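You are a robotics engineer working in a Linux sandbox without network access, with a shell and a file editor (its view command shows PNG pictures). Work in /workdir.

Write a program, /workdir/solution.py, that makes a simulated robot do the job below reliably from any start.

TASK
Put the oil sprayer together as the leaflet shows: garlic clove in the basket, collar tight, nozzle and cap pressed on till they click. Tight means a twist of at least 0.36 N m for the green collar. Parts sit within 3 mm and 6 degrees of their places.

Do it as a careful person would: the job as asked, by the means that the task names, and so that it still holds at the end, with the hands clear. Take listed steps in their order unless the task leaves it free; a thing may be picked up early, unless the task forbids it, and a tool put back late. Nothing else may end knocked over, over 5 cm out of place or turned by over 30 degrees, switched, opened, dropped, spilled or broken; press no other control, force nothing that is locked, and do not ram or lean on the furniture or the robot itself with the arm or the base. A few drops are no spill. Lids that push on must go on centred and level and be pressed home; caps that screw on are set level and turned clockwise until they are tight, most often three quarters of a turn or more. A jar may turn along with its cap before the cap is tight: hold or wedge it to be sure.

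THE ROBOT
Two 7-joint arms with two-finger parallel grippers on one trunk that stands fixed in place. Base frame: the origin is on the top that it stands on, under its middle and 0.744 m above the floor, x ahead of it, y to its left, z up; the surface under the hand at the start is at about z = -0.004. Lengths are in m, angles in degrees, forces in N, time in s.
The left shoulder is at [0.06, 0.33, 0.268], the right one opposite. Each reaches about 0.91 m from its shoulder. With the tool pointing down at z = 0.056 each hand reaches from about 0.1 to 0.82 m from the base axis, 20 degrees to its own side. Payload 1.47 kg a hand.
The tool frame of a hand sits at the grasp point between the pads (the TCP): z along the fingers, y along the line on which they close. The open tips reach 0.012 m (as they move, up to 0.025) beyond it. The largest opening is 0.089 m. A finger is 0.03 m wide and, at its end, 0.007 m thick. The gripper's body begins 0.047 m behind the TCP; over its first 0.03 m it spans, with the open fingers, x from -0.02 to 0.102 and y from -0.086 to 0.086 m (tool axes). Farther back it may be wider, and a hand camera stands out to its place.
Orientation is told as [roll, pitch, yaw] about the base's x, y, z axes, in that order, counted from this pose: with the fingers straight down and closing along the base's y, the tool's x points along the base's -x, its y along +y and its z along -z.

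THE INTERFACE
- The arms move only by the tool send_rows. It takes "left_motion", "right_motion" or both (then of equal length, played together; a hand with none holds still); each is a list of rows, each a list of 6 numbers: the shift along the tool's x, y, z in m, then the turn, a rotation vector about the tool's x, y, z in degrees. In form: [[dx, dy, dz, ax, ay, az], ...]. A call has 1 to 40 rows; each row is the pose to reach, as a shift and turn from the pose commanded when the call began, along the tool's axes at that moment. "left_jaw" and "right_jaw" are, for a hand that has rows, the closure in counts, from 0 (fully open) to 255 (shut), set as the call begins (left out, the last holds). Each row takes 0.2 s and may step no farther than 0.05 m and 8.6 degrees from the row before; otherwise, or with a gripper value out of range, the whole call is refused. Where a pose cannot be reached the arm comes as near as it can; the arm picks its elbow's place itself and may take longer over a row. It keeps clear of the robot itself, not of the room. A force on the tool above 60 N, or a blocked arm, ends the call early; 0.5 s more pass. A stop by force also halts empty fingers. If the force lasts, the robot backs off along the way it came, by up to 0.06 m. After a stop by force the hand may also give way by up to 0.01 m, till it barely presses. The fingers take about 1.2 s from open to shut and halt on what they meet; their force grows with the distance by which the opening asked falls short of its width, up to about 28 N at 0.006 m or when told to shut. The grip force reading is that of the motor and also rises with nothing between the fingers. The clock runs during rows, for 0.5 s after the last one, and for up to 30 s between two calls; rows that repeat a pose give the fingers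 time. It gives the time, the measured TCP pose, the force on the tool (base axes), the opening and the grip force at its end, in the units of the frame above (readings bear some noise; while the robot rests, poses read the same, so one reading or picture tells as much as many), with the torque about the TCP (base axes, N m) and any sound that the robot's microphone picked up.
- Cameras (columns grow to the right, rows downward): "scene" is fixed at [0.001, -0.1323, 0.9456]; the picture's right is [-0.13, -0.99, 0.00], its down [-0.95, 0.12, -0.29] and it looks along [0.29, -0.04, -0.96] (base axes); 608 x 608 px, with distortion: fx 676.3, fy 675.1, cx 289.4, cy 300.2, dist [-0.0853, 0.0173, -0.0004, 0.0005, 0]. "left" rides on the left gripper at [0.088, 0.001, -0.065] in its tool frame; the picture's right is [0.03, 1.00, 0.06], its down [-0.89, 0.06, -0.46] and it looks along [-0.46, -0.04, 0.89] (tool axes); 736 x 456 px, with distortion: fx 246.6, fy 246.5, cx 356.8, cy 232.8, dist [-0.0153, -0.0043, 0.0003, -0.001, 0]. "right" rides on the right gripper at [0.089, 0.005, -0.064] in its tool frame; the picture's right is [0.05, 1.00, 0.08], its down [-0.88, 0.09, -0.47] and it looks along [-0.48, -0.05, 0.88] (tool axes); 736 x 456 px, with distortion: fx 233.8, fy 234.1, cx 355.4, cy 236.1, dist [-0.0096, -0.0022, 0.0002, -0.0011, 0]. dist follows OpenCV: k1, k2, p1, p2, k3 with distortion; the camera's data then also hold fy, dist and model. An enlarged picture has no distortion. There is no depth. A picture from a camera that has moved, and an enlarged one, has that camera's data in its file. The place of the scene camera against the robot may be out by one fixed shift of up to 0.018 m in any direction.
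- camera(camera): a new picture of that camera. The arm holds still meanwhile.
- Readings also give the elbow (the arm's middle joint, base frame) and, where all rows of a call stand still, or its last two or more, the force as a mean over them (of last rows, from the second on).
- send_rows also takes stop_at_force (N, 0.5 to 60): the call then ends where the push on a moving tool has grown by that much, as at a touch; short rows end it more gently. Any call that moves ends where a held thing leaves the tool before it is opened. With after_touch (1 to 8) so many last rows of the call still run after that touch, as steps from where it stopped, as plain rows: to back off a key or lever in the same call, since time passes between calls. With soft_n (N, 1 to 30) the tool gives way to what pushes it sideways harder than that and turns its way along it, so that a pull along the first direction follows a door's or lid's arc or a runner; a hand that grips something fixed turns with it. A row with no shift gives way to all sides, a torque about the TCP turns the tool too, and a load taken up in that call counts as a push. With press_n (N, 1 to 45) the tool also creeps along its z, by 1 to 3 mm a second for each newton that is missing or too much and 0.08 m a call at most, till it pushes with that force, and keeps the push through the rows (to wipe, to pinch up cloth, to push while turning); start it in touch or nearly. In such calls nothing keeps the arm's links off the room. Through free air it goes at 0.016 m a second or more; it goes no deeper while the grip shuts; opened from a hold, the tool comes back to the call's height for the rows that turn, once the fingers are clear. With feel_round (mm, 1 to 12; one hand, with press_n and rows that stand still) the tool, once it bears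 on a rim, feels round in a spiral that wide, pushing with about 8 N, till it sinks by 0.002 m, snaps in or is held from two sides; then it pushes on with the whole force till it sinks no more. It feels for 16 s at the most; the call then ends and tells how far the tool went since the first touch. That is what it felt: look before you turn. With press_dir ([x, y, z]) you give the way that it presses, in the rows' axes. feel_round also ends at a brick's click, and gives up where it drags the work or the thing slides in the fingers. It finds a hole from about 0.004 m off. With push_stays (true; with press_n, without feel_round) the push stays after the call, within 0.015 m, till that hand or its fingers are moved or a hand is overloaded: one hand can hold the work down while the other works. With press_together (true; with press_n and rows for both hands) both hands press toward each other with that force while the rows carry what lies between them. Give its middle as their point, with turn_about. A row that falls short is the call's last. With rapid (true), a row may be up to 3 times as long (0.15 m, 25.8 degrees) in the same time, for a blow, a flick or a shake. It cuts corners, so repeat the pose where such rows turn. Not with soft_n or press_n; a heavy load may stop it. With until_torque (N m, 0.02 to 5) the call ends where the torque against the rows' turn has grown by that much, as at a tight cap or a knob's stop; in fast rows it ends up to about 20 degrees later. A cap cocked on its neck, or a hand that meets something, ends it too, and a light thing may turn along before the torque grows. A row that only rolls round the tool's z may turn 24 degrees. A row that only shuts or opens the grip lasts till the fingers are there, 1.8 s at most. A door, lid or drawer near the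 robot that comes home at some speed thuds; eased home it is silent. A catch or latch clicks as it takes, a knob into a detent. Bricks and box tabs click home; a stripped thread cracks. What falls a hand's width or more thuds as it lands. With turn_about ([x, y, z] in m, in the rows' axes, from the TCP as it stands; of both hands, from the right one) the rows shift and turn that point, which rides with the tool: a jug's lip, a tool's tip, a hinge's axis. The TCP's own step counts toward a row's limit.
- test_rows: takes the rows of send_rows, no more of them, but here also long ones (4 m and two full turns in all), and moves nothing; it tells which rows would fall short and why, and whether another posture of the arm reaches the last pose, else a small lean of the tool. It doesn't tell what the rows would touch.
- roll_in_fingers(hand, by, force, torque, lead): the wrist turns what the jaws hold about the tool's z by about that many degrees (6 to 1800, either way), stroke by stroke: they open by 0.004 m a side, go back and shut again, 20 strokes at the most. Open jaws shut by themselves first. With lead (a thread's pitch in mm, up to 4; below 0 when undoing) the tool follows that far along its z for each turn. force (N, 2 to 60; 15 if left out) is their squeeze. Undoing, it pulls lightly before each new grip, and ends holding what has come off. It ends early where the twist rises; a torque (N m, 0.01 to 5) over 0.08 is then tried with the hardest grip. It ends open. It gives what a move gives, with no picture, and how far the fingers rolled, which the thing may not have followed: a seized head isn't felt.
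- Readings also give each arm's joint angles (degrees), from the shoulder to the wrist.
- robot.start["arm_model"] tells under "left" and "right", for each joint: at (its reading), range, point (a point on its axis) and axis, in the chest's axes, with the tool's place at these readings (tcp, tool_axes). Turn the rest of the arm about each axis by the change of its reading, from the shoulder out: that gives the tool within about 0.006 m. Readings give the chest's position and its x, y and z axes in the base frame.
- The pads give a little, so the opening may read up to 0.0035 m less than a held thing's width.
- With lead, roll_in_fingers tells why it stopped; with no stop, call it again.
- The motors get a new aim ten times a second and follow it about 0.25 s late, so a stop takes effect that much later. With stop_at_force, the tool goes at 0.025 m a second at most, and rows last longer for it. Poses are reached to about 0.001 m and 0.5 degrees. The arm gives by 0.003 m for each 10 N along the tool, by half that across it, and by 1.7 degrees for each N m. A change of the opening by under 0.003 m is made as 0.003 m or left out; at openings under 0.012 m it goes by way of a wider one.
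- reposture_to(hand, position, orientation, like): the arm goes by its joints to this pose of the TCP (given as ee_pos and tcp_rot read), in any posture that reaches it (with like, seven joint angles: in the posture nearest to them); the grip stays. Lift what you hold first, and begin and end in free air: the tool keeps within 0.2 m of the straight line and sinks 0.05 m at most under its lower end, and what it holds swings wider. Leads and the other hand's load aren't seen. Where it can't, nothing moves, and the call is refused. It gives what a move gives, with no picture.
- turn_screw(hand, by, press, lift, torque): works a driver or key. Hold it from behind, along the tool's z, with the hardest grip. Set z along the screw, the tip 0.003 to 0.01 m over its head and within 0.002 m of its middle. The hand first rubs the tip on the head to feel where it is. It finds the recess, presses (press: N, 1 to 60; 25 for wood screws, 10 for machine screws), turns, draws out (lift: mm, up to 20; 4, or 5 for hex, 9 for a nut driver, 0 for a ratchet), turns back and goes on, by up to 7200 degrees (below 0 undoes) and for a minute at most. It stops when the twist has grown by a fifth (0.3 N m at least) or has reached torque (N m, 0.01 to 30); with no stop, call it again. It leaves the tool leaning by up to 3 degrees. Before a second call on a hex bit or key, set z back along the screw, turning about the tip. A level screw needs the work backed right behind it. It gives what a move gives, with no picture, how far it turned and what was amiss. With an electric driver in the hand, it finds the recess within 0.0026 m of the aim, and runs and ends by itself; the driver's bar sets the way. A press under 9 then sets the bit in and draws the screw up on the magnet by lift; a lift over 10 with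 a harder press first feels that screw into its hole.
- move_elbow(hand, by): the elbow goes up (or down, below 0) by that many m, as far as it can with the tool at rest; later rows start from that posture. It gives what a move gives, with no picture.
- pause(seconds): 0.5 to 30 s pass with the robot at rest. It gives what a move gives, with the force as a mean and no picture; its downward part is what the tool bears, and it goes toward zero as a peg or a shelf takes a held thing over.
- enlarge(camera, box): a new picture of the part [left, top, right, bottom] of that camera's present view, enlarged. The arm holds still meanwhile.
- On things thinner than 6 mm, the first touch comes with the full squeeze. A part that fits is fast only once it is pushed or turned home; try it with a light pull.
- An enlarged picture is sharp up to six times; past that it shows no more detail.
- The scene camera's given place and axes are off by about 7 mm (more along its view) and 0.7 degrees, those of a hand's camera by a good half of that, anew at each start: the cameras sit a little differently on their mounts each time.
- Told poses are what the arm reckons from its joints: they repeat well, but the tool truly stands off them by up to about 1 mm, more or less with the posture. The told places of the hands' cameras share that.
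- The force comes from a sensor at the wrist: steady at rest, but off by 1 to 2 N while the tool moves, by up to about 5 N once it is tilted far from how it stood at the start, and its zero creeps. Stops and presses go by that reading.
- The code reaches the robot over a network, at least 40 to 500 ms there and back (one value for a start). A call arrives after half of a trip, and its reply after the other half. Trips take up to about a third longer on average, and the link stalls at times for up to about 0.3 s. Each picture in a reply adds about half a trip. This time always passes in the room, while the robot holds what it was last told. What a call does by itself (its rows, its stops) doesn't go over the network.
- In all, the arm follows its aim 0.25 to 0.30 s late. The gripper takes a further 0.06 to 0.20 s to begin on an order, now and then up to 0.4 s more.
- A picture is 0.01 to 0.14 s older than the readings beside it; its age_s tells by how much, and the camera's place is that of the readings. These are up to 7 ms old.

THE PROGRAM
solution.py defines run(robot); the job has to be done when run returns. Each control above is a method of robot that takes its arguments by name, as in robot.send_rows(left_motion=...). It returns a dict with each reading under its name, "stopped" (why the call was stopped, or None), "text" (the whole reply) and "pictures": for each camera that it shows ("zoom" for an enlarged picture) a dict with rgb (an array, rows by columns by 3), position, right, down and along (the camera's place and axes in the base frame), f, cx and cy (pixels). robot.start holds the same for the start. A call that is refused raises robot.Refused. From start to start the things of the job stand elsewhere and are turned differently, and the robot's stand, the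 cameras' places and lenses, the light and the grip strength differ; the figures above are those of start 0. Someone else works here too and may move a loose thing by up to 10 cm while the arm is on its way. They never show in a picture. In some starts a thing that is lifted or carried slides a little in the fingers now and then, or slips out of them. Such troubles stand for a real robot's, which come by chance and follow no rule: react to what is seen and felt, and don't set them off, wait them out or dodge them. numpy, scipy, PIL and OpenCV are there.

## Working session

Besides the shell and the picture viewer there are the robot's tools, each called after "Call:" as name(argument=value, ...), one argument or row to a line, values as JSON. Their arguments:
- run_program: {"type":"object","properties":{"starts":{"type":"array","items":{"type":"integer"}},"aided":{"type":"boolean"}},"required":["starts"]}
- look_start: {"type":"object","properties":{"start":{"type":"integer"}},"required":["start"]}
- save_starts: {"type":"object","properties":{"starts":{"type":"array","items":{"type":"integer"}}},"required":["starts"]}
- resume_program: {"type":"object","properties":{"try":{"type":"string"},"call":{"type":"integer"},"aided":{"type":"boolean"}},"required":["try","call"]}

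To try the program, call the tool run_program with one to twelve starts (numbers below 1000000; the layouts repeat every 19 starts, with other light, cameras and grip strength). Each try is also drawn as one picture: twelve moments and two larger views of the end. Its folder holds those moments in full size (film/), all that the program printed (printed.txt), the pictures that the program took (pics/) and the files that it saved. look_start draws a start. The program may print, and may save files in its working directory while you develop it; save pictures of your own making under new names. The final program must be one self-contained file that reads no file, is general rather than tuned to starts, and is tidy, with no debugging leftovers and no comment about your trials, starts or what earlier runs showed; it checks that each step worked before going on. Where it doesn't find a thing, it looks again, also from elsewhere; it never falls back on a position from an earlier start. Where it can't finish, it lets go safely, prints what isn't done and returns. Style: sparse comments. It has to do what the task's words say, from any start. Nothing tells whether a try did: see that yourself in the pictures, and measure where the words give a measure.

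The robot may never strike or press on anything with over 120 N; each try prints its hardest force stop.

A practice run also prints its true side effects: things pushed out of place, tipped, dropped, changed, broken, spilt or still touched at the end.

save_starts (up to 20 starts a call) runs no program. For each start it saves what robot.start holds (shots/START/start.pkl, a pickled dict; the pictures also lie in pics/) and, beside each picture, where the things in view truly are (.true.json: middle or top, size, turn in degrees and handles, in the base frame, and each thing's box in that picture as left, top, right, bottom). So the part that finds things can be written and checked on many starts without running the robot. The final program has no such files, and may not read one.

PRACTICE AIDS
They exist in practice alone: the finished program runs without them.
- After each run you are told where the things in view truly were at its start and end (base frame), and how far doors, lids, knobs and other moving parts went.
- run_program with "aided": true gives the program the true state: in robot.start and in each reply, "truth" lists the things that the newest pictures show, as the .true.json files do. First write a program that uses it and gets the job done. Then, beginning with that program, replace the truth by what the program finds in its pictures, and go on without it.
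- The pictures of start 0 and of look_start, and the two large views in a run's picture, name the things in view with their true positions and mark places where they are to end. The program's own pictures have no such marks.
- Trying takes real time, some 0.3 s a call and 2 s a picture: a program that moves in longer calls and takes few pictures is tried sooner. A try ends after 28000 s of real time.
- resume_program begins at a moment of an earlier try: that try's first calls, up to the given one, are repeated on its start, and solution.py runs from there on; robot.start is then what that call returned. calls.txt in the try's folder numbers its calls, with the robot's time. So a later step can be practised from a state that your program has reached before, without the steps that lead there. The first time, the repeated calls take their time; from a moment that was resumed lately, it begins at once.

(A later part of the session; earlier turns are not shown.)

```bash
cd /workdir && cat src/b_view.py src/c_part.py
```

```text
from a_motion import *

FAINT_EDGE = 0.1


def tone(rgb):
    return np.log(rgb.astype(np.float32) + 25)


class View:
    """An enlarged picture of a hand camera, with the hand's pose when it was taken."""

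    def __init__(self, picture, position, axes, gap, mount):
        self.rgb = np.ascontiguousarray(picture["rgb"], np.uint8)
        self.f = float(picture["f"])
        self.middle = np.array([picture["cx"], picture["cy"]]) - 0.5
        self.size = np.array(self.rgb.shape[1::-1])
        self.told = np.array(picture["position"]), np.column_stack([picture[k] for k in ("right", "down", "along")])
        self.hand = position, axes, gap
        self.fields = {}
        self.correct(mount)

    def correct(self, offset):
        """Sets the camera's place: the told one, shifted and turned (rad) in its own axes."""
        origin, axes = self.told
        self.offset = np.array(offset, float)
        self.origin = origin + axes @ offset[:3]
        self.axes = axes @ Rotation.from_rotvec(offset[3:]).as_matrix()

    def project(self, points):
        local = (points - self.origin) @ self.axes
        return self.middle + self.f * local[..., :2] / np.maximum(local[..., 2:], 1e-3)

    def rays(self, pixels):
        return unit(np.insert((pixels - self.middle) / self.f, 2, 1.0, axis=-1)) @ self.axes.T

    def past_fingers(self, points, margin=0.0006):
        """Whether the line of sight to each point is clear of the hand's own fingers."""
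        position, axes, gap = self.hand
        eye, sight = (self.origin - position) @ axes, (points - self.origin) @ axes + 1e-9
        half, tip = gap / 2, tip_reach(gap)
        clear = np.ones(points.shape[:-1], bool)
        for low, high in (([-0.015, half, tip - 0.05], [0.015, half + 0.007, tip]),
                          ([-0.015, half, tip - 0.05], [0.015, half + 0.014, tip - 0.008]),
                          ([-0.017, half, -0.06], [0.017, half + 0.034, tip - 0.036])):
            for mirror in (1, -1):
                a = ((np.array(low) - margin) * [1, mirror, 1] - eye) / sight
                b = ((np.array(high) + margin) * [1, mirror, 1] - eye) / sight
                enter, leave = np.minimum(a, b).max(-1), np.maximum(a, b).min(-1)
                clear &= (enter > leave) | (enter > 1)
        return clear

    def shows(self, points, margin=0.0006):
        pixels = self.project(points)
        return ((pixels > 2) & (pixels < self.size - 3)).all(-1) & self.past_fingers(points, margin)

    def open_mask(self):
        pixels = np.mgrid[0:self.size[0]:4, 0:self.size[1]:4].T + 1.5
        mask = self.shows(self.origin + self.rays(pixels), 0.0025).astype(np.uint8)
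        return cv2.resize(mask, tuple(self.size), interpolation=cv2.INTER_NEAREST)

    def pixels_per_m(self, point):
        return self.f / max(0.03, (point - self.origin) @ self.axes[:, 2])

    def edges(self, blur):
        """Edge directions as doubled angles (cos, sin), near unit length on edges, and where the view is open."""
        if blur not in self.fields:
            smooth = cv2.GaussianBlur(tone(self.rgb), (0, 0), blur)
            gx, gy = (cv2.Sobel(smooth, -1, *d, scale=np.hypot(blur, 1) * 0.31) for d in ((1, 0), (0, 1)))
            xx, yy, xy = (np.einsum("ijk,ijk->ij", a, b) for a, b in ((gx, gx), (gy, gy), (gx, gy)))
            strongest = cv2.dilate(xx + yy, np.ones((2 * int(blur) + 1,) * 2)) + FAINT_EDGE ** 2
            self.fields[blur] = np.dstack([xx - yy, 2 * xy, strongest]) * (self.open_mask() / strongest)[..., None]
        return self.fields[blur]

    def flatten(self, image, corner, cell, shape, flags=cv2.INTER_LINEAR):
        """The image laid on a level plane through corner; rows run along x, columns along y."""
        lens = np.array([[self.f, 0, self.middle[0]], [0, self.f, self.middle[1]], [0, 0, 1]])
        plane = np.column_stack([[0, cell, 0], [cell, 0, 0], corner - self.origin])
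        return cv2.warpPerspective(image, lens @ self.axes.T @ plane, tuple(shape[::-1]),
                                   flags=flags | cv2.WARP_INVERSE_MAP)


def sample(image, pixels):
    return cv2.remap(image, pixels.astype(np.float32), None, cv2.INTER_LINEAR, borderMode=cv2.BORDER_REPLICATE)


MOUNT_DOUBT = np.array([0.003, 0.003, 0.007, 0.007, 0.007, 0.007])
POSE_DOUBT = np.array([0.0004] * 3 + [0.001] * 3)


def calibrate(views):
    """Finds how the camera sits on its mount from features that several pictures share."""
    sift, found = cv2.SIFT_create(900, contrastThreshold=0.02), []
    for view in views:
        keys, looks = sift.detectAndCompute(cv2.cvtColor(view.rgb, cv2.COLOR_RGB2GRAY), view.open_mask())
        found.append((np.array([key.pt for key in keys]), looks))
    pairs, sights = [], []
    for i, j in zip(*np.triu_indices(len(views), 1)):
        if min(len(found[i][0]), len(found[j][0])) < 5:
            continue
        for best, second in cv2.BFMatcher().knnMatch(found[i][1], found[j][1], 2):
            if best.distance < 0.8 * second.distance:
                pairs.append((i, j))
                sights.append([views[v].rays(found[v][0][n]) @ views[v].axes
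                               for v, n in ((i, best.queryIdx), (j, best.trainIdx))])
    pairs, sights = np.array(pairs), np.array(sights)
    told_origins, told_axes = (np.array([view.told[n] for view in views]) for n in (0, 1))

    def offsets(x):
        return x[:6] * MOUNT_DOUBT + x[6:].reshape(-1, 6) * POSE_DOUBT

    def misses(x):
        offset = offsets(x)
        origins = told_origins + np.einsum("vij,vj->vi", told_axes, offset[:, :3])
        axes = told_axes @ Rotation.from_rotvec(offset[:, 3:]).as_matrix()
        a, b = np.einsum("nkij,nkj->kni", axes[pairs], sights)
        across = np.cross(a, b)
        base = origins[pairs[:, 1]] - origins[pairs[:, 0]]
        depth = np.sum(np.cross(base, b) * across, 1) / np.sum(across ** 2, 1)
        return np.sum(base * unit(across), 1), origins[pairs[:, 0]] + depth[:, None] * a

    x = np.zeros(6 + 6 * len(views))
    miss, points = misses(x)
    sane = (np.abs(miss) < 0.025) & (points[:, 2] > -0.04) & (points[:, 2] < 0.27)
    pairs, sights = pairs[sane], sights[sane]
    for spread in (0.008, 0.004, 0.002, 0.001, 0.0007, 0.0007):
        miss = misses(x)[0]
        jac = np.column_stack([misses(x + 0.01 * e)[0] - miss for e in np.eye(len(x))]) / 0.01
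        weight = 0.5 / spread ** 2 / (1 + (miss / spread) ** 2) ** 2
        x -= np.linalg.solve((jac.T * weight) @ jac + np.eye(len(x)), jac.T @ (weight * miss) + x)
    for view, offset in zip(views, offsets(x)):
        view.correct(offset)
    miss, points = misses(x)
    return x[:6] * MOUNT_DOUBT, points[np.abs(miss) < 0.001]


class Eye:
    """The camera on a hand."""

    def __init__(self, arm):
        picture = arm.link.robot.start["pictures"][arm.side]
        self.arm, self.mount = arm, np.zeros(6)
        self.first = View(picture, arm.position, arm.axes, arm.gap, self.mount)

    @property
    def place(self):
        """Where the camera sits in the tool's frame."""
        (position, axes, _), (origin, own_axes) = self.first.hand, self.first.told
        return axes.T @ (origin + own_axes @ self.mount[:3] - position)

    def picture(self, middle, zoom):
        arm, size = self.arm, self.first.size
        half = size / 2 / np.clip(zoom, 1.01, 6)
        middle = np.clip(middle, half, size - half)
        reply = arm.link.call("enlarge", camera=arm.side, box=[int(v) for v in (*middle - half, *middle + half)])
        return View(reply["pictures"]["zoom"], arm.position, arm.axes, arm.gap, self.mount)

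    def overview(self):
        return self.picture(self.first.middle - [0, 0.13 * self.first.f], 400 / self.first.f)

    def look(self, point, span):
        """A picture that is span high at the point."""
        position, axes, _ = self.first.hand
        point = position + axes @ self.arm.axes.T @ (point - self.arm.position)
        return self.picture(self.first.project(point), self.first.size[1] / span / self.first.pixels_per_m(point))
from b_view import *

# Sections of the round parts as (radius, height) in mm: out along the foot, up the outside, down the inside.
SECTIONS = {
    "bottle": [(0, 0), (29, 0), (29, 90), (21, 102), (21, 118), (17.1, 118), (17.1, 4), (0, 4)],
    "basket": [(0, 0), (15.5, 0), (16.5, 1), (16.5, 104), (20.1, 104), (20.1, 107), (15.1, 107), (14, 106),
               (14, 2), (0, 2)],
    "clove": [(0, 0), (3, 1.2), (5.5, 4), (7.3, 8), (7.8, 12), (7.3, 16), (5.5, 20), (3, 22.8), (0, 24)],
    "seal": [(8.4, 0), (13.5, 0), (13.5, 6), (20.5, 6), (20.5, 11), (9.6, 11), (8.4, 9.8)],
    "pump": [(0, 0), (7, 0), (8, 1), (8, 40), (19.5, 40), (19.5, 42), (7.5, 42), (7.5, 56.2), (6.7, 57), (3, 57),
             (3, 70), (2, 71), (0, 71)],
    "collar": [(22, 0), (26, 0), (26, 24), (25, 25), (17.5, 25), (17.5, 31), (16.5, 32), (12.8, 32), (12.8, 25),
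               (8.5, 25), (8.5, 21), (22, 21)],
    "nozzle": [(3.2, 0), (8, 0), (8, 15.5), (6.5, 17), (0, 17), (0, 10), (3.2, 10)],
    "cap": [(18.5, 0), (21, 0), (21, 37), (19, 39), (0, 39), (0, 36), (18.5, 36)],
    "washer": [(4, 0), (10.8, 0), (10.8, 4.7), (4, 4.7)],
}
# Ranges of red over green, blue over green and lightness, in log steps from white.
COLOURS = {
    "bottle": [(-0.12, 0.14), (-0.5, -0.12), (-1.2, -0.4)],
    "basket": [(0.0, 0.32), (-0.4, 0.08), (-1.3, -0.2)],
    "clove": [(0.0, 0.14), (-0.3, -0.08), (-0.65, 0.0)],
    "seal": [(-0.7, -0.15), (0.2, 0.7), (-1.2, 0.0)],
    "pump": [(-0.06, 0.1), (-0.13, 0.08), (-0.7, 0.3)],
    "collar": [(-0.4, -0.04), (-0.6, -0.15), (-1.3, -0.5)],
    "nozzle": [(-0.4, 0.05), (-0.6, -0.16), (-1.3, -0.6)],
    "cap": [(-0.05, 0.32), (-0.4, 0.1), (-1.2, 0.2)],
    "washer": [(-0.05, 0.4), (-1.2, -0.25), (-1.0, 0.3)],
}


class Part:
    """A solid of revolution, with the place of its foot and the direction of its axis."""

    def __init__(self, name, scale=1.0, foot=np.zeros(3), axis=UP):
        self.name, self.scale, self.foot, self.axis = name, scale, np.array(foot), unit(np.array(axis))
        self.section = np.array(SECTIONS[name]) * 0.001 * scale
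        self.radius, self.height = self.section.max(0)
        self.sides = np.roll(self.section, -1, 0) - self.section
        self.normals = unit(self.sides[:, ::-1] * [1, -1])
        self.middle = self.foot + self.axis * self.height / 2
        self.top = self.foot + self.axis * self.height
        self.tilt = np.degrees(np.arccos(np.clip(self.axis[2], -1, 1)))
        self.lowest = self.foot[2] + np.min(self.section @ [-np.hypot(*self.axis[:2]), self.axis[2]])
        self.highest = self.foot[2] + np.max(self.section @ [np.hypot(*self.axis[:2]), self.axis[2]])
        self.sole = self.foot if self.tilt < 25 else np.r_[self.middle[:2], self.lowest]

    def moved(self, shift, rotation=np.eye(3), pivot=None, growth=1.0):
        pivot = self.middle if pivot is None else pivot
        foot = pivot + shift + growth * rotation @ (self.foot - pivot)
        return Part(self.name, self.scale * growth, foot, rotation @ self.axis)

    def frame(self, eye):
        across = unit(np.cross(self.axis, eye - self.foot + [1e-7, 2e-7, 0]))
        return np.column_stack([np.cross(across, self.axis), across, self.axis])

    def hides(self, points, eye):
        """Whether the part lies between each point and the eye."""
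        frame = self.frame(eye)
        (x, y, z), (dx, dy, dz) = ((points - self.foot) @ frame).T[..., None], ((eye - points) @ frame).T[..., None]
        nr, nz = self.normals.T
        level = np.sum(self.normals * self.section, 1) - nz * z
        a = nr ** 2 * (dx ** 2 + dy ** 2) - (nz * dz) ** 2 + 1e-15
        b = nr ** 2 * (x * dx + y * dy) + level * nz * dz
        root = np.sqrt(np.maximum(b ** 2 - a * (nr ** 2 * (x ** 2 + y ** 2) - level ** 2), 0))
        t = np.array([-b - root, -b + root]) / a
        r, h = np.hypot(x + t * dx, y + t * dy) - self.section[:, 0], z + t * dz - self.section[:, 1]
        along = (r * self.sides[:, 0] + h * self.sides[:, 1]) / np.sum(self.sides ** 2, 1)
        return ((t > 0) & (t < 1) & (along >= 0) & (along <= 1) & (np.abs(r * nr + h * nz) < 1e-6)).any((0, 2))

    def rings(self, section, spacing):
        """Points round each (radius, height): the ring's number, the angle (rad), and the point in own axes."""
        counts = np.ceil(2 * np.pi * np.maximum(section[:, 0] - 0.0005, 0) / spacing).astype(int)
        ring = np.repeat(np.arange(len(section)), counts)
        angle = 2 * np.pi * (np.arange(len(ring)) + 0.5) / counts[ring]
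        return ring, angle, revolve(section[ring], angle)

    def outline(self, eye, spacing, others=()):
        """Points on the edges seen from the eye, with their directions and weights."""
        frame = self.frame(eye)
        ex, _, ez = (eye - self.foot) @ frame
        before, (r, z) = np.roll(self.normals, 1, 0), self.section.T
        ring, angle, points = self.rings(self.section + 5e-5 * (before + self.normals), spacing)
        faces = [n[ring, 0] * (ex * np.cos(angle) - r[ring]) + n[ring, 1] * (ez - z[ring]) > 0
                 for n in (before, self.normals)]
        sharp = np.sum(before * self.normals, 1) < 0.8
        weights = np.where(faces[0] != faces[1], 1.0, 0.4 * sharp[ring] * faces[0])
        directions = np.column_stack([-np.sin(angle), np.cos(angle), 0 * angle])
        cos = (r - self.normals[:, 1] * (ez - z) / (self.normals[:, 0] + 1e-9)) / ex
        counts = np.round(np.linalg.norm(self.sides, axis=1) / spacing).astype(int)
        counts *= 2 * ((np.abs(cos) < 1) & (self.normals[:, 0] > 0))
        side = np.repeat(np.arange(len(r)), counts)
        number = np.arange(len(side))
        angle = np.arccos(cos[side]) * (-1) ** number
        share = (number % counts[side] + 0.5) / counts[side]
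        flanks = self.section[side] + self.sides[side] * share[:, None] + 5e-5 * self.normals[side]
        points = self.foot + np.vstack([points, revolve(flanks, angle)]) @ frame.T
        directions = np.vstack([directions, revolve(unit(self.sides[side]), angle)]) @ frame.T
        sight = points - eye
        apparent = np.linalg.norm(np.cross(directions, sight), axis=1) / np.sum(sight ** 2, 1)
        weights = np.r_[weights, np.ones(len(side))] * apparent * np.linalg.norm(self.middle - eye)
        for part in (self, *others):
            weights[weights > 0] *= ~part.hides(points[weights > 0], eye)
        return points[weights > 0], directions[weights > 0], weights[weights > 0] * spacing

    def skin(self, spacing):
        """Points spread over the surface."""
        lengths = np.r_[0, np.cumsum(np.linalg.norm(self.sides, axis=1))]
        steps = np.arange(spacing / 2, lengths[-1], spacing)
        side = np.searchsorted(lengths, steps) - 1
        section = self.section[side] + unit(self.sides[side]) * (steps - lengths[side])[:, None]
        return self.foot + self.rings(section + 5e-5 * self.normals[side], spacing)[2] @ self.frame(UP).T


def revolve(section, angle):
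    return np.column_stack([section[:, 0] * np.cos(angle), section[:, 0] * np.sin(angle), section[:, 1]])


def picture_normals(view, points, directions):
    return unit(view.project(points + 1e-4 * directions) - view.project(points))[:, ::-1] * [1, -1]


def edge_pull(view, points, directions, reach):
    """For each point: how far off (px) the picture's edges within reach (m) lie, and how clear they are."""
    zoom = view.pixels_per_m(points.mean(0))
    reach, blur = max(0.7, reach * zoom), max(0.7, 0.00018 * zoom)
    normals = picture_normals(view, points, directions)
    steps = np.arange(-int(3 * reach + 3 * blur), int(3 * reach + 3 * blur) + 1)
    lines = view.project(points)[:, None] + steps[:, None] * normals[:, None]
    aside = normals[:, None, ::-1] * [1, -1] * max(0.7, 0.0003 * zoom)
    profile = np.mean([tone(sample(view.rgb, lines + n * aside)) for n in range(-2, 3)], 0)
    slope = np.linalg.norm(ndimage.gaussian_filter1d(profile, blur, 1, order=1), axis=2) * 2.5 * np.hypot(blur, 1)
    left, middle, right = slope[:, :-2], slope[:, 1:-1], slope[:, 2:]
    peak = (middle > left) & (middle >= right)
    place = steps[1:-1] + np.where(peak, 0.5 * (right - left) / np.maximum(2 * middle - left - right, 1e-9), 0)
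    pull = peak * middle ** 3 / (middle ** 2.5 + FAINT_EDGE ** 2.5) * np.exp(-0.5 * (place / reach) ** 2)
    total = pull.sum(1) + 1e-9
    return np.sum(pull * place, 1) / total, total / (total + 0.15), normals


def fit(part, views, freedoms, pivot=None, others=(), reach=0.0015):
    """Draws the part onto the pictures' edges.

    Each freedom is a likely size of change: shift, turn about the pivot (rad) and growth.
    """
    pivot = part.foot if pivot is None else pivot
    freedoms, x, now = np.array(freedoms, float), np.zeros(len(freedoms)), part
    for spread in np.r_[np.geomspace(reach, 0.0004, 8), 0.0004, 0.0004]:
        normal, rhs = np.eye(len(x)), -x
        for view in views:
            points, directions, weights = now.outline(view.origin, 0.0015, others)
            seen = view.shows(points, 0.001)
            if seen.sum() < 8:
                continue
            points, weights = points[seen], weights[seen]
            offset, clear, normals = edge_pull(view, points, directions[seen], spread)
            arms = points - pivot - x @ freedoms[:, :3]
            motion = freedoms[:, None, :3] + np.cross(freedoms[:, None, 3:6], arms) + freedoms[:, None, 6:] * arms
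            jac = np.sum((view.project(points + 0.01 * motion) - view.project(points)) * normals, 2) / 0.01
            doubt = np.hypot(0.4, 0.00025 * view.pixels_per_m(now.middle))
            trust = clear * weights / 0.015 / doubt ** 2
            normal, rhs = normal + (jac * trust) @ jac.T, rhs + jac @ (trust * offset)
        x = x + np.linalg.solve(normal, rhs)
        change = x @ freedoms
        now = part.moved(change[:3], Rotation.from_rotvec(change[3:6]).as_matrix(), pivot, 1 + change[6])
    return now


def freedoms(shift, tilt=(0, 0, 0), growth=0.003, axes=np.eye(3)):
    """Independent changes along and about the given axes; tilt is in degrees."""
    basis = np.eye(7)
    basis[:3, :3] = basis[3:6, 3:6] = axes.T
    return basis * np.r_[shift, np.radians(tilt), growth][:, None]


def match(part, views, shifts, others=(), cell=0.002, spacing=0.0015):
    """How well the part's outline follows the pictures' edges after each of the shifts."""
    agreement, length, whole = np.zeros(len(shifts)), np.zeros(len(shifts)), 1e-9
    extent = np.linalg.norm(shifts, axis=1).max() + part.radius + part.height / 2
    for view in views:
        zoom = view.pixels_per_m(part.middle)
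        if (np.abs(view.project(part.middle) - view.size / 2) > view.size / 2 + zoom * extent / 2).any():
            continue
        points, directions, weights = part.outline(view.origin, spacing, others)
        if len(points) < 5:
            continue
        nx, ny = picture_normals(view, points, directions).T
        x, y, z = (np.float32((points - view.origin) @ axis)[:, None] + np.float32(shifts @ axis)
                   for axis in view.axes.T)
        scale = view.f / np.maximum(z, 0.01)
        blur = float(2 ** np.clip(np.round(np.log2(0.4 * cell * zoom)), 0, 2) * 1.2)
        field = cv2.remap(view.edges(blur), x * scale + float(view.middle[0]), y * scale + float(view.middle[1]),
                          cv2.INTER_LINEAR)
        agreement += (weights * (nx * nx - ny * ny)) @ field[..., 0] + (weights * 2 * nx * ny) @ field[..., 1]
        length += weights @ field[..., 2]
        whole = max(whole, weights.sum())
    return agreement / (length + whole * min(1.0, 0.15 * len(views)))


def grid(reach, cell, axes=np.eye(3)[:2]):
    steps = np.arange(-round(reach / cell), round(reach / cell)) * cell
    return (steps[:, None, None] * axes[0] + steps[:, None] * axes[1]).reshape(-1, 3)


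def shades(rgb):
    return tone(rgb) @ [[1, 0, 1 / 3], [-1, -1, 1 / 3], [0, 1, 1 / 3]]


def colour(part, views, others=()):
    skin, tones = part.skin(part.radius / 4), [np.zeros((1, 3))]
    for view in views:
        seen = skin[view.shows(skin)]
        for other in (part, *others):
            seen = seen[~other.hides(seen, view.origin)]
        if len(seen):
            tones.append(sample(view.rgb, view.project(seen)[None])[0])
    return np.median(shades(np.vstack(tones)), 0)


def roughness(part, views):
    """How clearly close pictures show edges on the part's top, which is plain; its other end is not."""
    radii = part.section[part.section[:, 1] == part.height, 0]
    radii = np.arange(1.2 * radii.min() + 0.001, radii.max() - 0.0018, 0.001)
    points = part.top + part.rings(np.column_stack([radii, 0 * radii]), 0.001)[2] @ part.frame(UP).T
    facing = [view for view in views
              if len(points) and view.pixels_per_m(part.top) > 2400 and unit(view.origin - part.top) @ part.axis > 0.25]
    edges = [np.hypot(*sample(view.edges(2.4), view.project(points)[None]).T[:2]) for view in facing]
    return np.mean([np.percentile(edge, 90) for edge in edges] or [0])
```

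```bash
cd /workdir && cat src/d_scene.py src/e_plan.py
```

```text
from c_part import *

AREA = np.array([[0.08, -0.78], [0.62, 0.30]])
TILES = [np.array([x, y]) for x in np.arange(0.13, 0.56, 0.064) for y in np.arange(-0.72, 0.2, 0.064)]
# Tilts at which the parts come to rest when they fall over.
FALLEN = {"bottle": [90], "basket": [88], "seal": [180], "pump": [73, 120], "collar": [90, 180],
          "nozzle": [90, 180], "cap": [90, 180]}


def raised_edges(views, table, cell=0.002):
    """Points of edges above the table: where the pictures agree when laid on a plane of that height."""
    shape = tuple(np.round((AREA[1] - AREA[0]) / cell).astype(int))
    pictures = [np.dstack([cv2.GaussianBlur(view.rgb, (0, 0), 1.2), 255 * view.open_mask()]) for view in views]
    best, height = np.zeros(shape, np.float32), np.zeros(shape)
    for z in np.arange(0, 0.125, 0.003):
        total, (own, count) = np.zeros(shape + (6,), np.float32), np.zeros((2,) + shape, np.float32)
        for view, picture in zip(views, pictures):
            flat = view.flatten(picture, np.r_[AREA[0], table + z], cell, shape)
            tones, seen = tone(flat[..., :3]), cv2.erode(flat[..., 3], None) == 255
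            slope = np.dstack([cv2.Sobel(tones, -1, *d, scale=0.35) for d in ((1, 0), (0, 1))])
            power = np.einsum("ijk,ijk->ij", slope, slope)
            gain = seen / (power + 0.15 ** 2)
            total += slope * np.sqrt(gain)[..., None]
            own += power * gain
            count += seen
        agreement = cv2.blur((np.sum(total ** 2, 2) - own) / (count * (count - 1) + 4), (3, 3))
        height[agreement > best] = z
        best = np.maximum(best, agreement)
        if z < 0.004:
            grain = best
    raised = (height > 0.008) & (best > 0.42) & (best > grain + 0.15)
    raised = ndimage.binary_propagation(raised & (best > 0.56), mask=raised) & (best > 0.9 * cv2.dilate(best, None))
    return np.column_stack([AREA[0] + cell * np.argwhere(raised), table + height[raised]])


def leaflet_faces(features, table):
    """Points on the leaflets that lean back along the table's far side."""
    lean = np.tan(np.radians(25))
    x, y, z = (features - table * UP)[(features[:, 2] > table + 0.03) & (features[:, 0] > 0.35)].T
    front, points = x - lean * z, [np.zeros((0, 3))]
    for at in np.arange(*AREA[:, 1], 0.008) if len(x) > 30 else ():
        near = np.argsort(np.abs(y - at))[:30]
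        heights = np.r_[0.003, 0.01:0.28:0.01]
        points.append(np.column_stack([np.median(front[near]) + lean * heights, 0 * heights + at, table + heights]))
    return np.vstack(points)


def columns(tops, table):
    """The points, each with others below it down to the table."""
    points = np.vstack([tops - drop * UP for drop in np.arange(0, 0.35, 0.015)])
    return points[points[:, 2] > table]


def robot_posts():
    circle = np.array([toward(heading) for heading in range(-120, 121, 8)])
    return np.vstack([[x, y, 0.33] + radius * circle
                      for x, y, radius in ((0.06, -0.33, 0.063), (0.06, 0.33, 0.063), (0.0, -0.014, 0.07))])


def leaning(tilt, heading):
    return turn("yz", [tilt, heading])[:, 2]


def directions(tilts, step):
    return [leaning(tilt, heading) for tilt in tilts
            for heading in np.arange(0, 359, 360 / max(1, round(360 / step * np.sin(np.radians(tilt)))))]


class Scene:
    """Where the parts and the other things are."""

    def __init__(self):
        self.table = self.white = None
        self.scale = 1.0
        self.parts = {}
        self.guesses = {}  # likely places of the parts that have been disturbed
        self.stack = ["bottle"]
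        self.tight = False
        self.fixtures = self.felt = np.zeros((0, 3))

    def cloud(self, without=()):
        return np.vstack([self.fixtures, self.felt] + [part.skin(0.005) for part in self.others(*without)])

    def others(self, *names):
        return [part for name, part in self.parts.items() if name not in names]

    def group(self, name):
        return self.stack if name in self.stack else [name]

    def update(self, part):
        """Notes where a part is; what is assembled moves as one."""
        self.parts[part.name] = part
        for other in map(self.parts.get, self.group(part.name)):
            self.parts[other.name] = other.moved((part.middle - other.middle) * [1, 1, 0])

    def add(self, part):
        self.stack.append(part.name)
        self.update(part)

    def resting(self, name, spot, axis, scale=None):
        part = Part(name, scale or self.scale, axis=axis)
        return part.moved(np.r_[spot[:2] - part.middle[:2], self.table - part.lowest])

    def judge(self, part, views, others=(), shaded=False):
        """How well edges and colour bear the part out; from about 0.3 on it is there."""
        low, high = np.array(COLOURS[part.name]).T
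        seen = colour(part, views, others) - self.white
        off = np.maximum(np.maximum(low - seen, seen - high) - shaded * np.array([0.08, 0.12, 1]), 0)
        return match(part, views, np.zeros((1, 3)), others)[0] - off @ [1.5, 1.5, 0.5]

    def peaks(self, name, views, spots, axes, lifts=(0,), cell=0.002, scale=None):
        """The best poses of a part on the table round the spots, best first."""
        shifts, found = grid(0.032, cell), []
        for spot in spots:
            poses = [self.resting(name, spot, axis, scale).moved(lift * UP) for axis in axes for lift in lifts]
            spacing = (2 * poses[0].radius + poses[0].height) / 14
            scores = np.array([match(pose, views, shifts, (), cell, spacing) for pose in poses])
            best = scores.max(0).reshape(round(len(shifts) ** 0.5), -1)
            for i in np.flatnonzero((best == ndimage.maximum_filter(best, round(0.026 / cell))) & (best > 0.05)):
                found.append((best.flat[i], poses[scores[:, i].argmax()].moved(shifts[i])))
        return sorted(found, key=first, reverse=True)

    def measure(self, views, features):
        """Takes the light's colour, the table's height and the size of the parts from the first pictures."""
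        seen = shades(np.vstack([view.rgb[::8, ::8].reshape(-1, 3) for view in views]))
        self.white = np.median(seen[seen[:, 2] >= np.percentile(seen[:, 2], 70)], 0)
        low = features[features[:, 2] < 0.02, 2]
        self.table = np.median(low[np.abs(low - np.median(low)) < 0.005])
        tall = [peak for name in ("basket", "bottle") for scale in (0.92, 0.96, 1.0, 1.04, 1.08)
                for peak in self.peaks(name, views, TILES, [UP], cell=0.004, scale=scale)[:1]]
        sized = [fit(part, views, freedoms([0.003, 0.003, 0.0003], growth=0.03), reach=0.003) for _, part in tall]
        self.scale = max(sized, key=lambda part: self.judge(part, views)).scale

    def candidates(self, name, views):
        axes = [toward(heading) for heading in range(0, 180, 36)] if name == "clove" else [UP]
        lifts = (0, 0.005) if name in ("pump", "basket") else (0,)
        scale, growth = (1.0, 0.05) if name == "washer" else (self.scale, 0.003)
        play = freedoms([0.002, 0.002, 0.0015], [0, 0, 20], growth)
        peaks = self.peaks(name, views, TILES, axes, lifts, scale=scale)[:8 if name in ("clove", "nozzle") else 3]
        parts = [fit(part, views, play, part.middle) for _, part in peaks]
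        return [(self.judge(part, views), part) for part in parts]

    def fallen(self, name, views):
        """Where the part may lie if it has fallen over."""
        step = 10 if Part(name).height > 0.1 else 15 if name == "pump" else 30
        peaks = []
        for _, part in self.peaks(name, views, TILES, directions([0] + FALLEN[name], step), cell=0.004):
            if len(peaks) < 12 and all(np.linalg.norm(part.middle - other.middle) > 0.02 for other in peaks):
                peaks.append(part)
        return [self.any_pose(part, views) for part in sorted(peaks, key=lambda part: -self.judge(part, views))[:4]]

    def any_pose(self, part, views):
        """The score and the pose of the part near its supposed place, however it lies or leans there."""
        name, spot, found = part.name, [part.middle], []
        for tilt in [0] + FALLEN[name]:
            for _, start in self.peaks(name, views, spot, directions([tilt], 10))[:1]:
                play = freedoms([0.002, 0.002, 0.001], [1, 1, 10])
                found += [(0, fit(start.moved(0, turn("z", by)), views, play, start.middle)) for by in (0, 180)]
        for _, start in self.peaks(name, views, spot, directions(range(10, 180, 16), 16), (0, 0.008), 0.004)[:2]:
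            found.append((-0.03, fit(start, views, freedoms([0.003] * 3, [8] * 3), start.middle, reach=0.003)))
        return max(((bias + self.judge(pose, views) - 0.4 * max(roughness(pose, views) - 0.35, 0), pose)
                    for bias, pose in found), key=first, default=(0, part))

    def undisturbed(self, score, part):
        before = self.parts.get(part.name, part)
        return score > 0.32 and part.name not in self.guesses and np.linalg.norm(part.middle - before.middle) < 0.006

    def survey(self, views, features):
        """Finds the bottle and the loose parts anew; a washer that looks like the clove is told apart."""
        if self.table is None:
            self.measure(views, features)
        names = [name for name in SECTIONS if name not in self.stack[1:]]
        candidates, found = [], {}
        for name in names:
            upright = self.candidates(name, views)
            loose = name in FALLEN and len(self.group(name)) == 1
            if loose and not any(self.undisturbed(*candidate) for candidate in upright):
                self.guesses[name] = []
                upright += self.fallen(name, views)
            candidates += upright
        for score, part in sorted(candidates, key=first, reverse=True):
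            guesses = self.guesses.get(part.name, [])
            taken = any(np.linalg.norm((part.middle - other.middle)[:2]) < 0.6 * (part.radius + other.radius)
                        for other in [*found.values(), *guesses])
            if not taken and score > {"clove": 0.2, "washer": 0.36}.get(part.name, 0.22):
                found.setdefault(part.name, part)
                guesses.append(part)
        for name in names:
            if name in found:
                self.update(found[name])
            elif len(self.group(name)) == 1:
                self.parts.pop(name, None)
        tops = raised_edges(views, self.table)
        for part in self.parts.values():
            tops = tops[cKDTree(part.skin(0.003)[:, :2]).query(tops[:, :2])[0] > 0.008]
        tops[tops[:, 2] > self.table + 0.07, 2] += 0.02
        self.fixtures = np.vstack([columns(np.vstack([tops, robot_posts()]), self.table),
                                   leaflet_faces(features, self.table)])

    def locate(self, poses, shifts, views, play, others=(), pivot=None):
        """The part as the pictures show it near the poses, of which the first is the likeliest, and its score."""
        scores = np.array([match(pose, views, shifts, others) for pose in poses])
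        starts = [poses[i].moved(shifts[scores[i].argmax()]) for i in np.argsort(-scores.max(1))[:6]]
        parts = [fit(start, views, play, pivot, others) for start in poses[:1] + starts]
        scores = np.array([self.judge(part, views, others, shaded=True) for part in parts])
        best = np.argmax(scores - [0.3 * np.linalg.norm(part.axis - poses[0].axis) for part in parts])
        return parts[best], scores[best]

    def locate_held(self, part, view):
        """A held part may have slid along the fingers or tipped; one held by a thin rim also sideways."""
        position, axes, gap = view.hand
        pivot = position + axes[:, 2] * (tip_reach(gap) - 0.006)
        thin, soft = part.name in ("basket", "seal"), part.name in ("clove", "seal")
        poses = [part.moved(0, Rotation.from_rotvec(axes @ [roll, pitch, 0], degrees=True).as_matrix(), pivot)
                 for roll in ((0, -4, 4) if thin else (0,)) for pitch in (0, -2, 2, -5, 5, -9, 9, -14, 14)]
        sideways = 4 if thin else 1
        shifts = np.mgrid[0:1, -sideways:sideways + 1, -9:10].reshape(3, -1).T * 0.001 @ axes.T
        play = freedoms([0.0005, 0.001, 0.002], [2 if thin else 0.3, 2, 0.3], 0.02 if soft else 0.003, axes)
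        return self.locate(poses, shifts, [view], play, pivot=pivot)
from d_scene import *

# In mm: width and fingertip height of the grip on the standing part, width and height of the grip on the fallen
# part, the part that it goes onto, the height of its foot when it sits there, and how far short it may be let go.
Step = namedtuple("Step", "width tips side_width side_height onto seat slack")
STEPS = {
    "bottle": Step(42, 104, 58, 62, None, 0, 0),
    "basket": Step(40.2, 99, 33, 62, "bottle", 14, 9),
    "clove": Step(16.3, 2, 16.3, 12, "basket", 119, 2),
    "seal": Step(41, 5, 41, 8, "basket", 115, 3.5),
    "pump": Step(15, 44.5, 39, 41, "seal", 86, 4),
    "collar": Step(52, 8, 52, 14, "pump", 115.5, 4),
    "nozzle": Step(16, 4, 16, 10, "pump", 147.4, 12),
    "cap": Step(42, 14, 42, 22, "collar", 133, 4.5),
}
CLICKING = ("nozzle", "cap")
TIGHT_SEAT = 108
LEAD = 0.0025
Option = namedtuple("Option", "merit position heading pitch swing", defaults=[0])
Hold = namedtuple("Hold", "merit clearance position heading")
OPENING = 0.012
LEVEL = 89.5
LEVEL_POSTURE = [4, 53, 47, 134, 131, 59, 150]


def seat(scene, name):
    """Where the part's foot belongs, reckoned from the part that it goes onto."""
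    def height(which):
        return 0.001 * scene.scale * (TIGHT_SEAT if which == "collar" and scene.tight else STEPS[which].seat)

    below = scene.parts[STEPS[name].onto]
    reckoned = below.top[2] - Part(below.name, scene.scale).height - height(below.name)
    return np.r_[below.top[:2], (scene.table + reckoned) / 2 + height(name)]


def seated(scene, name):
    part = scene.parts[name]
    return part.foot[2] < seat(scene, name)[2] + 0.003 and part.tilt < 4.5


def entry(scene):
    return max(scene.parts[name].highest for name in scene.stack)


def standing(part):
    return part.name == "clove" or part.tilt < 12


def grip_width(part):
    step = STEPS[part.name]
    return (step.width if standing(part) else step.side_width) * 0.001 * part.scale


def top_grips(part):
    """Ways to take a standing part, or the clove, from above."""
    tips, reach = STEPS[part.name].tips * 0.001 * part.scale, tip_reach(grip_width(part))
    floor = tips - 0.001 if part.name == "pump" else 0.0015
    middle, headings = part.foot + tips * part.axis, range(-180, 180, 10)
    if part.name == "clove":
        middle, headings = part.middle, wrap(bearing(part.axis) + np.array([0, 180]))
    for pitch in (0, -10, 10, -17, 17, -24, 24, -31, 31):
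        height = part.lowest + max(tips, floor + 0.015 * np.sin(np.radians(abs(pitch))))
        for heading in headings:
            position = np.r_[middle[:2], height] - reach * attitude(heading, pitch)[:, 2]
            yield Option(-0.0004 * abs(pitch), position, heading, pitch)


def side_grips(part, table):
    """Ways to take a fallen part so that pitching the hand by swing brings it upright, or nearer to that."""
    width, height = grip_width(part), STEPS[part.name].side_height * 0.001 * part.scale
    contact = part.foot + height * part.axis
    full = part.tilt if part.tilt < 105 else 105 if part.name == "seal" else part.tilt - 90
    for lean in range(0, 360, 20) if part.tilt > 168 else [bearing(part.axis)]:
        for heading, swing in ((lean, full), (lean + 180, -full), (lean, 0), (lean + 180, 0)):
            after = Part(part.name, part.scale, axis=leaning(part.tilt - abs(swing), 0))
            for pitch in (p for p in range(-35, 71, 5) if -38 < p + swing < 91 and (swing or abs(p) < 21)):
                axes, later, ways = attitude(heading, pitch), attitude(heading, pitch + swing), []
                for across in (-0.011, -0.006, 0, 0.006, 0.011):
                    for depth in (0.001, 0.0025, 0.004, 0.007, 0.01):
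                        offset = np.array([across, 0, tip_reach(width) - depth])
                        drop = hand_depth(later, width) + later[2] @ offset - height * after.axis[2] + after.lowest
                        if contact[2] - axes[2] @ offset - hand_depth(axes, width) > table + 0.001 and drop < 0.008:
                            merit = (0.6 * depth - 0.2 * abs(across) - 0.6 * max(drop, 0) + 0.018 * bool(swing)
                                     - 0.0001 * max(abs(pitch), abs(pitch + swing)))
                            ways.append(Option(merit, contact - axes @ offset, heading, pitch, swing))
                if ways:
                    yield max(ways, key=first)


def ranked(arm, options, cloud, gap):
    """The options that suit the arm, each with the hand's clearance, best first."""
    options, scored = list(options), []
    tree = cKDTree(cloud[:, :2])
    for option in options:
        near = cloud[tree.query_ball_point(option.position[:2], 0.14 + 0.002 * abs(option.pitch))]
        clearance = hand_clearance(near, option.position, attitude(option.heading, option.pitch), gap)
        twist = abs(arm.wrist_angle(option.position, option.heading))
        score = min(clearance, 0.014) - 0.02 * (clearance <= 0) + option.merit - 0.00002 * twist
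        scored.append((score, clearance, option))
    for _, clearance, option in sorted(scored, key=first, reverse=True):
        if arm.suits(option.position, option.heading, option.pitch):
            yield clearance, option


def grip_clearance(arm, part, cloud):
    return next(ranked(arm, top_grips(part), cloud, grip_width(part) + OPENING), [-1])[0]


def best_hold(arm, bottle, cloud):
    """The best way for the left hand to reach in level and hold the bottle's body."""
    holds = [Hold(-1, -1, None, None)]
    for heading in range(-115, -60, 5):
        axes = attitude(heading, LEVEL)
        position = bottle.foot + 0.085 * bottle.scale * UP - 0.01 * axes[:, 2]
        q, margin = arm.chain.solve(position, axes, LEVEL_POSTURE[:6] + [143], 6)
        elbow, wrist = arm.chain.forward(q)[2][3:5]
        if margin > 5 and q[4] > 0 and elbow[2] > 0.27 and arm.radius(wrist) > 0.25:
            clearance = hand_clearance(cloud, position, axes, FULL_GAP)
            merit = min(clearance, 0.015) + 0.0003 * min(margin, 20) + 0.03 * min(elbow[2], 0.35)
            holds.append(Hold(merit - 0.02 * (clearance <= 0), clearance, position, heading))
    return max(holds, key=first)


def crossing_height(arm, part, spot, cloud, table):
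    """How high the part's underside must be on its way to the spot."""
    way = np.array([part.middle] + [at for at, _ in arm.route(part.middle, np.r_[spot, part.middle[2]], 0.01)])
    under = cKDTree(way[:, :2]).query(cloud[:, :2])[0] < part.radius + 0.008
    return cloud[under, 2].max(initial=table) + 0.02


def free_spots(arm, cloud, near):
    """Spots in easy reach with the room round each, the roomiest and nearest first."""
    spots = np.mgrid[0.18:0.43:0.02, -0.6:-0.03:0.02].reshape(2, -1).T
    spots = spots[np.abs(np.linalg.norm(spots - arm.base[:2], axis=1) - 0.315) < 0.085]
    room = cKDTree(cloud[:, :2]).query(spots)[0]
    order = np.argsort(0.05 * np.linalg.norm(spots - near[:2], axis=1) - np.minimum(room, 0.09))
    return spots[order], room[order]


def work_spot(scene, right, left):
    """Where the bottle can be held and filled and is in no part's way; None if that is where it stands."""
    names, bottle = list(STEPS), scene.parts["bottle"]

    def ease(spot):
        there = bottle.moved(np.r_[spot - bottle.foot[:2], 0])
        least = min(0.006, best_hold(left, there, scene.cloud(names[:6])).clearance)
        for n, name in enumerate(names):
            if least > 0 and n and np.linalg.norm(scene.parts[name].middle[:2] - spot) < 0.18:
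                cloud = scene.cloud(names[:n + 1])
                beside = grip_clearance(right, scene.parts[name], np.vstack([cloud, there.skin(0.005)]))
                if beside < min(least, grip_clearance(right, scene.parts[name], cloud)):
                    least = beside
        return least

    if bottle.tilt < 2.5 and right.radius(bottle.foot) > 0.195 and ease(bottle.foot[:2]) > 0.003:
        return None
    cloud, choices = scene.cloud(["bottle"]), []
    for spot, room in zip(*free_spots(right, cloud, bottle.foot)):
        if room > bottle.radius + 0.008 and -0.42 < spot[1] < -0.11:
            lift = crossing_height(right, bottle, spot, cloud, scene.table)
            choices.append((min(room, 0.07) - 0.2 * lift - 0.05 * np.linalg.norm(spot - bottle.foot[:2]), spot))
    best = (0, None)
    for _, spot in sorted(choices, key=first, reverse=True):
        best = max(best, (ease(spot), spot), key=first)
        if best[0] >= 0.006:
            break
    return best[1]
```

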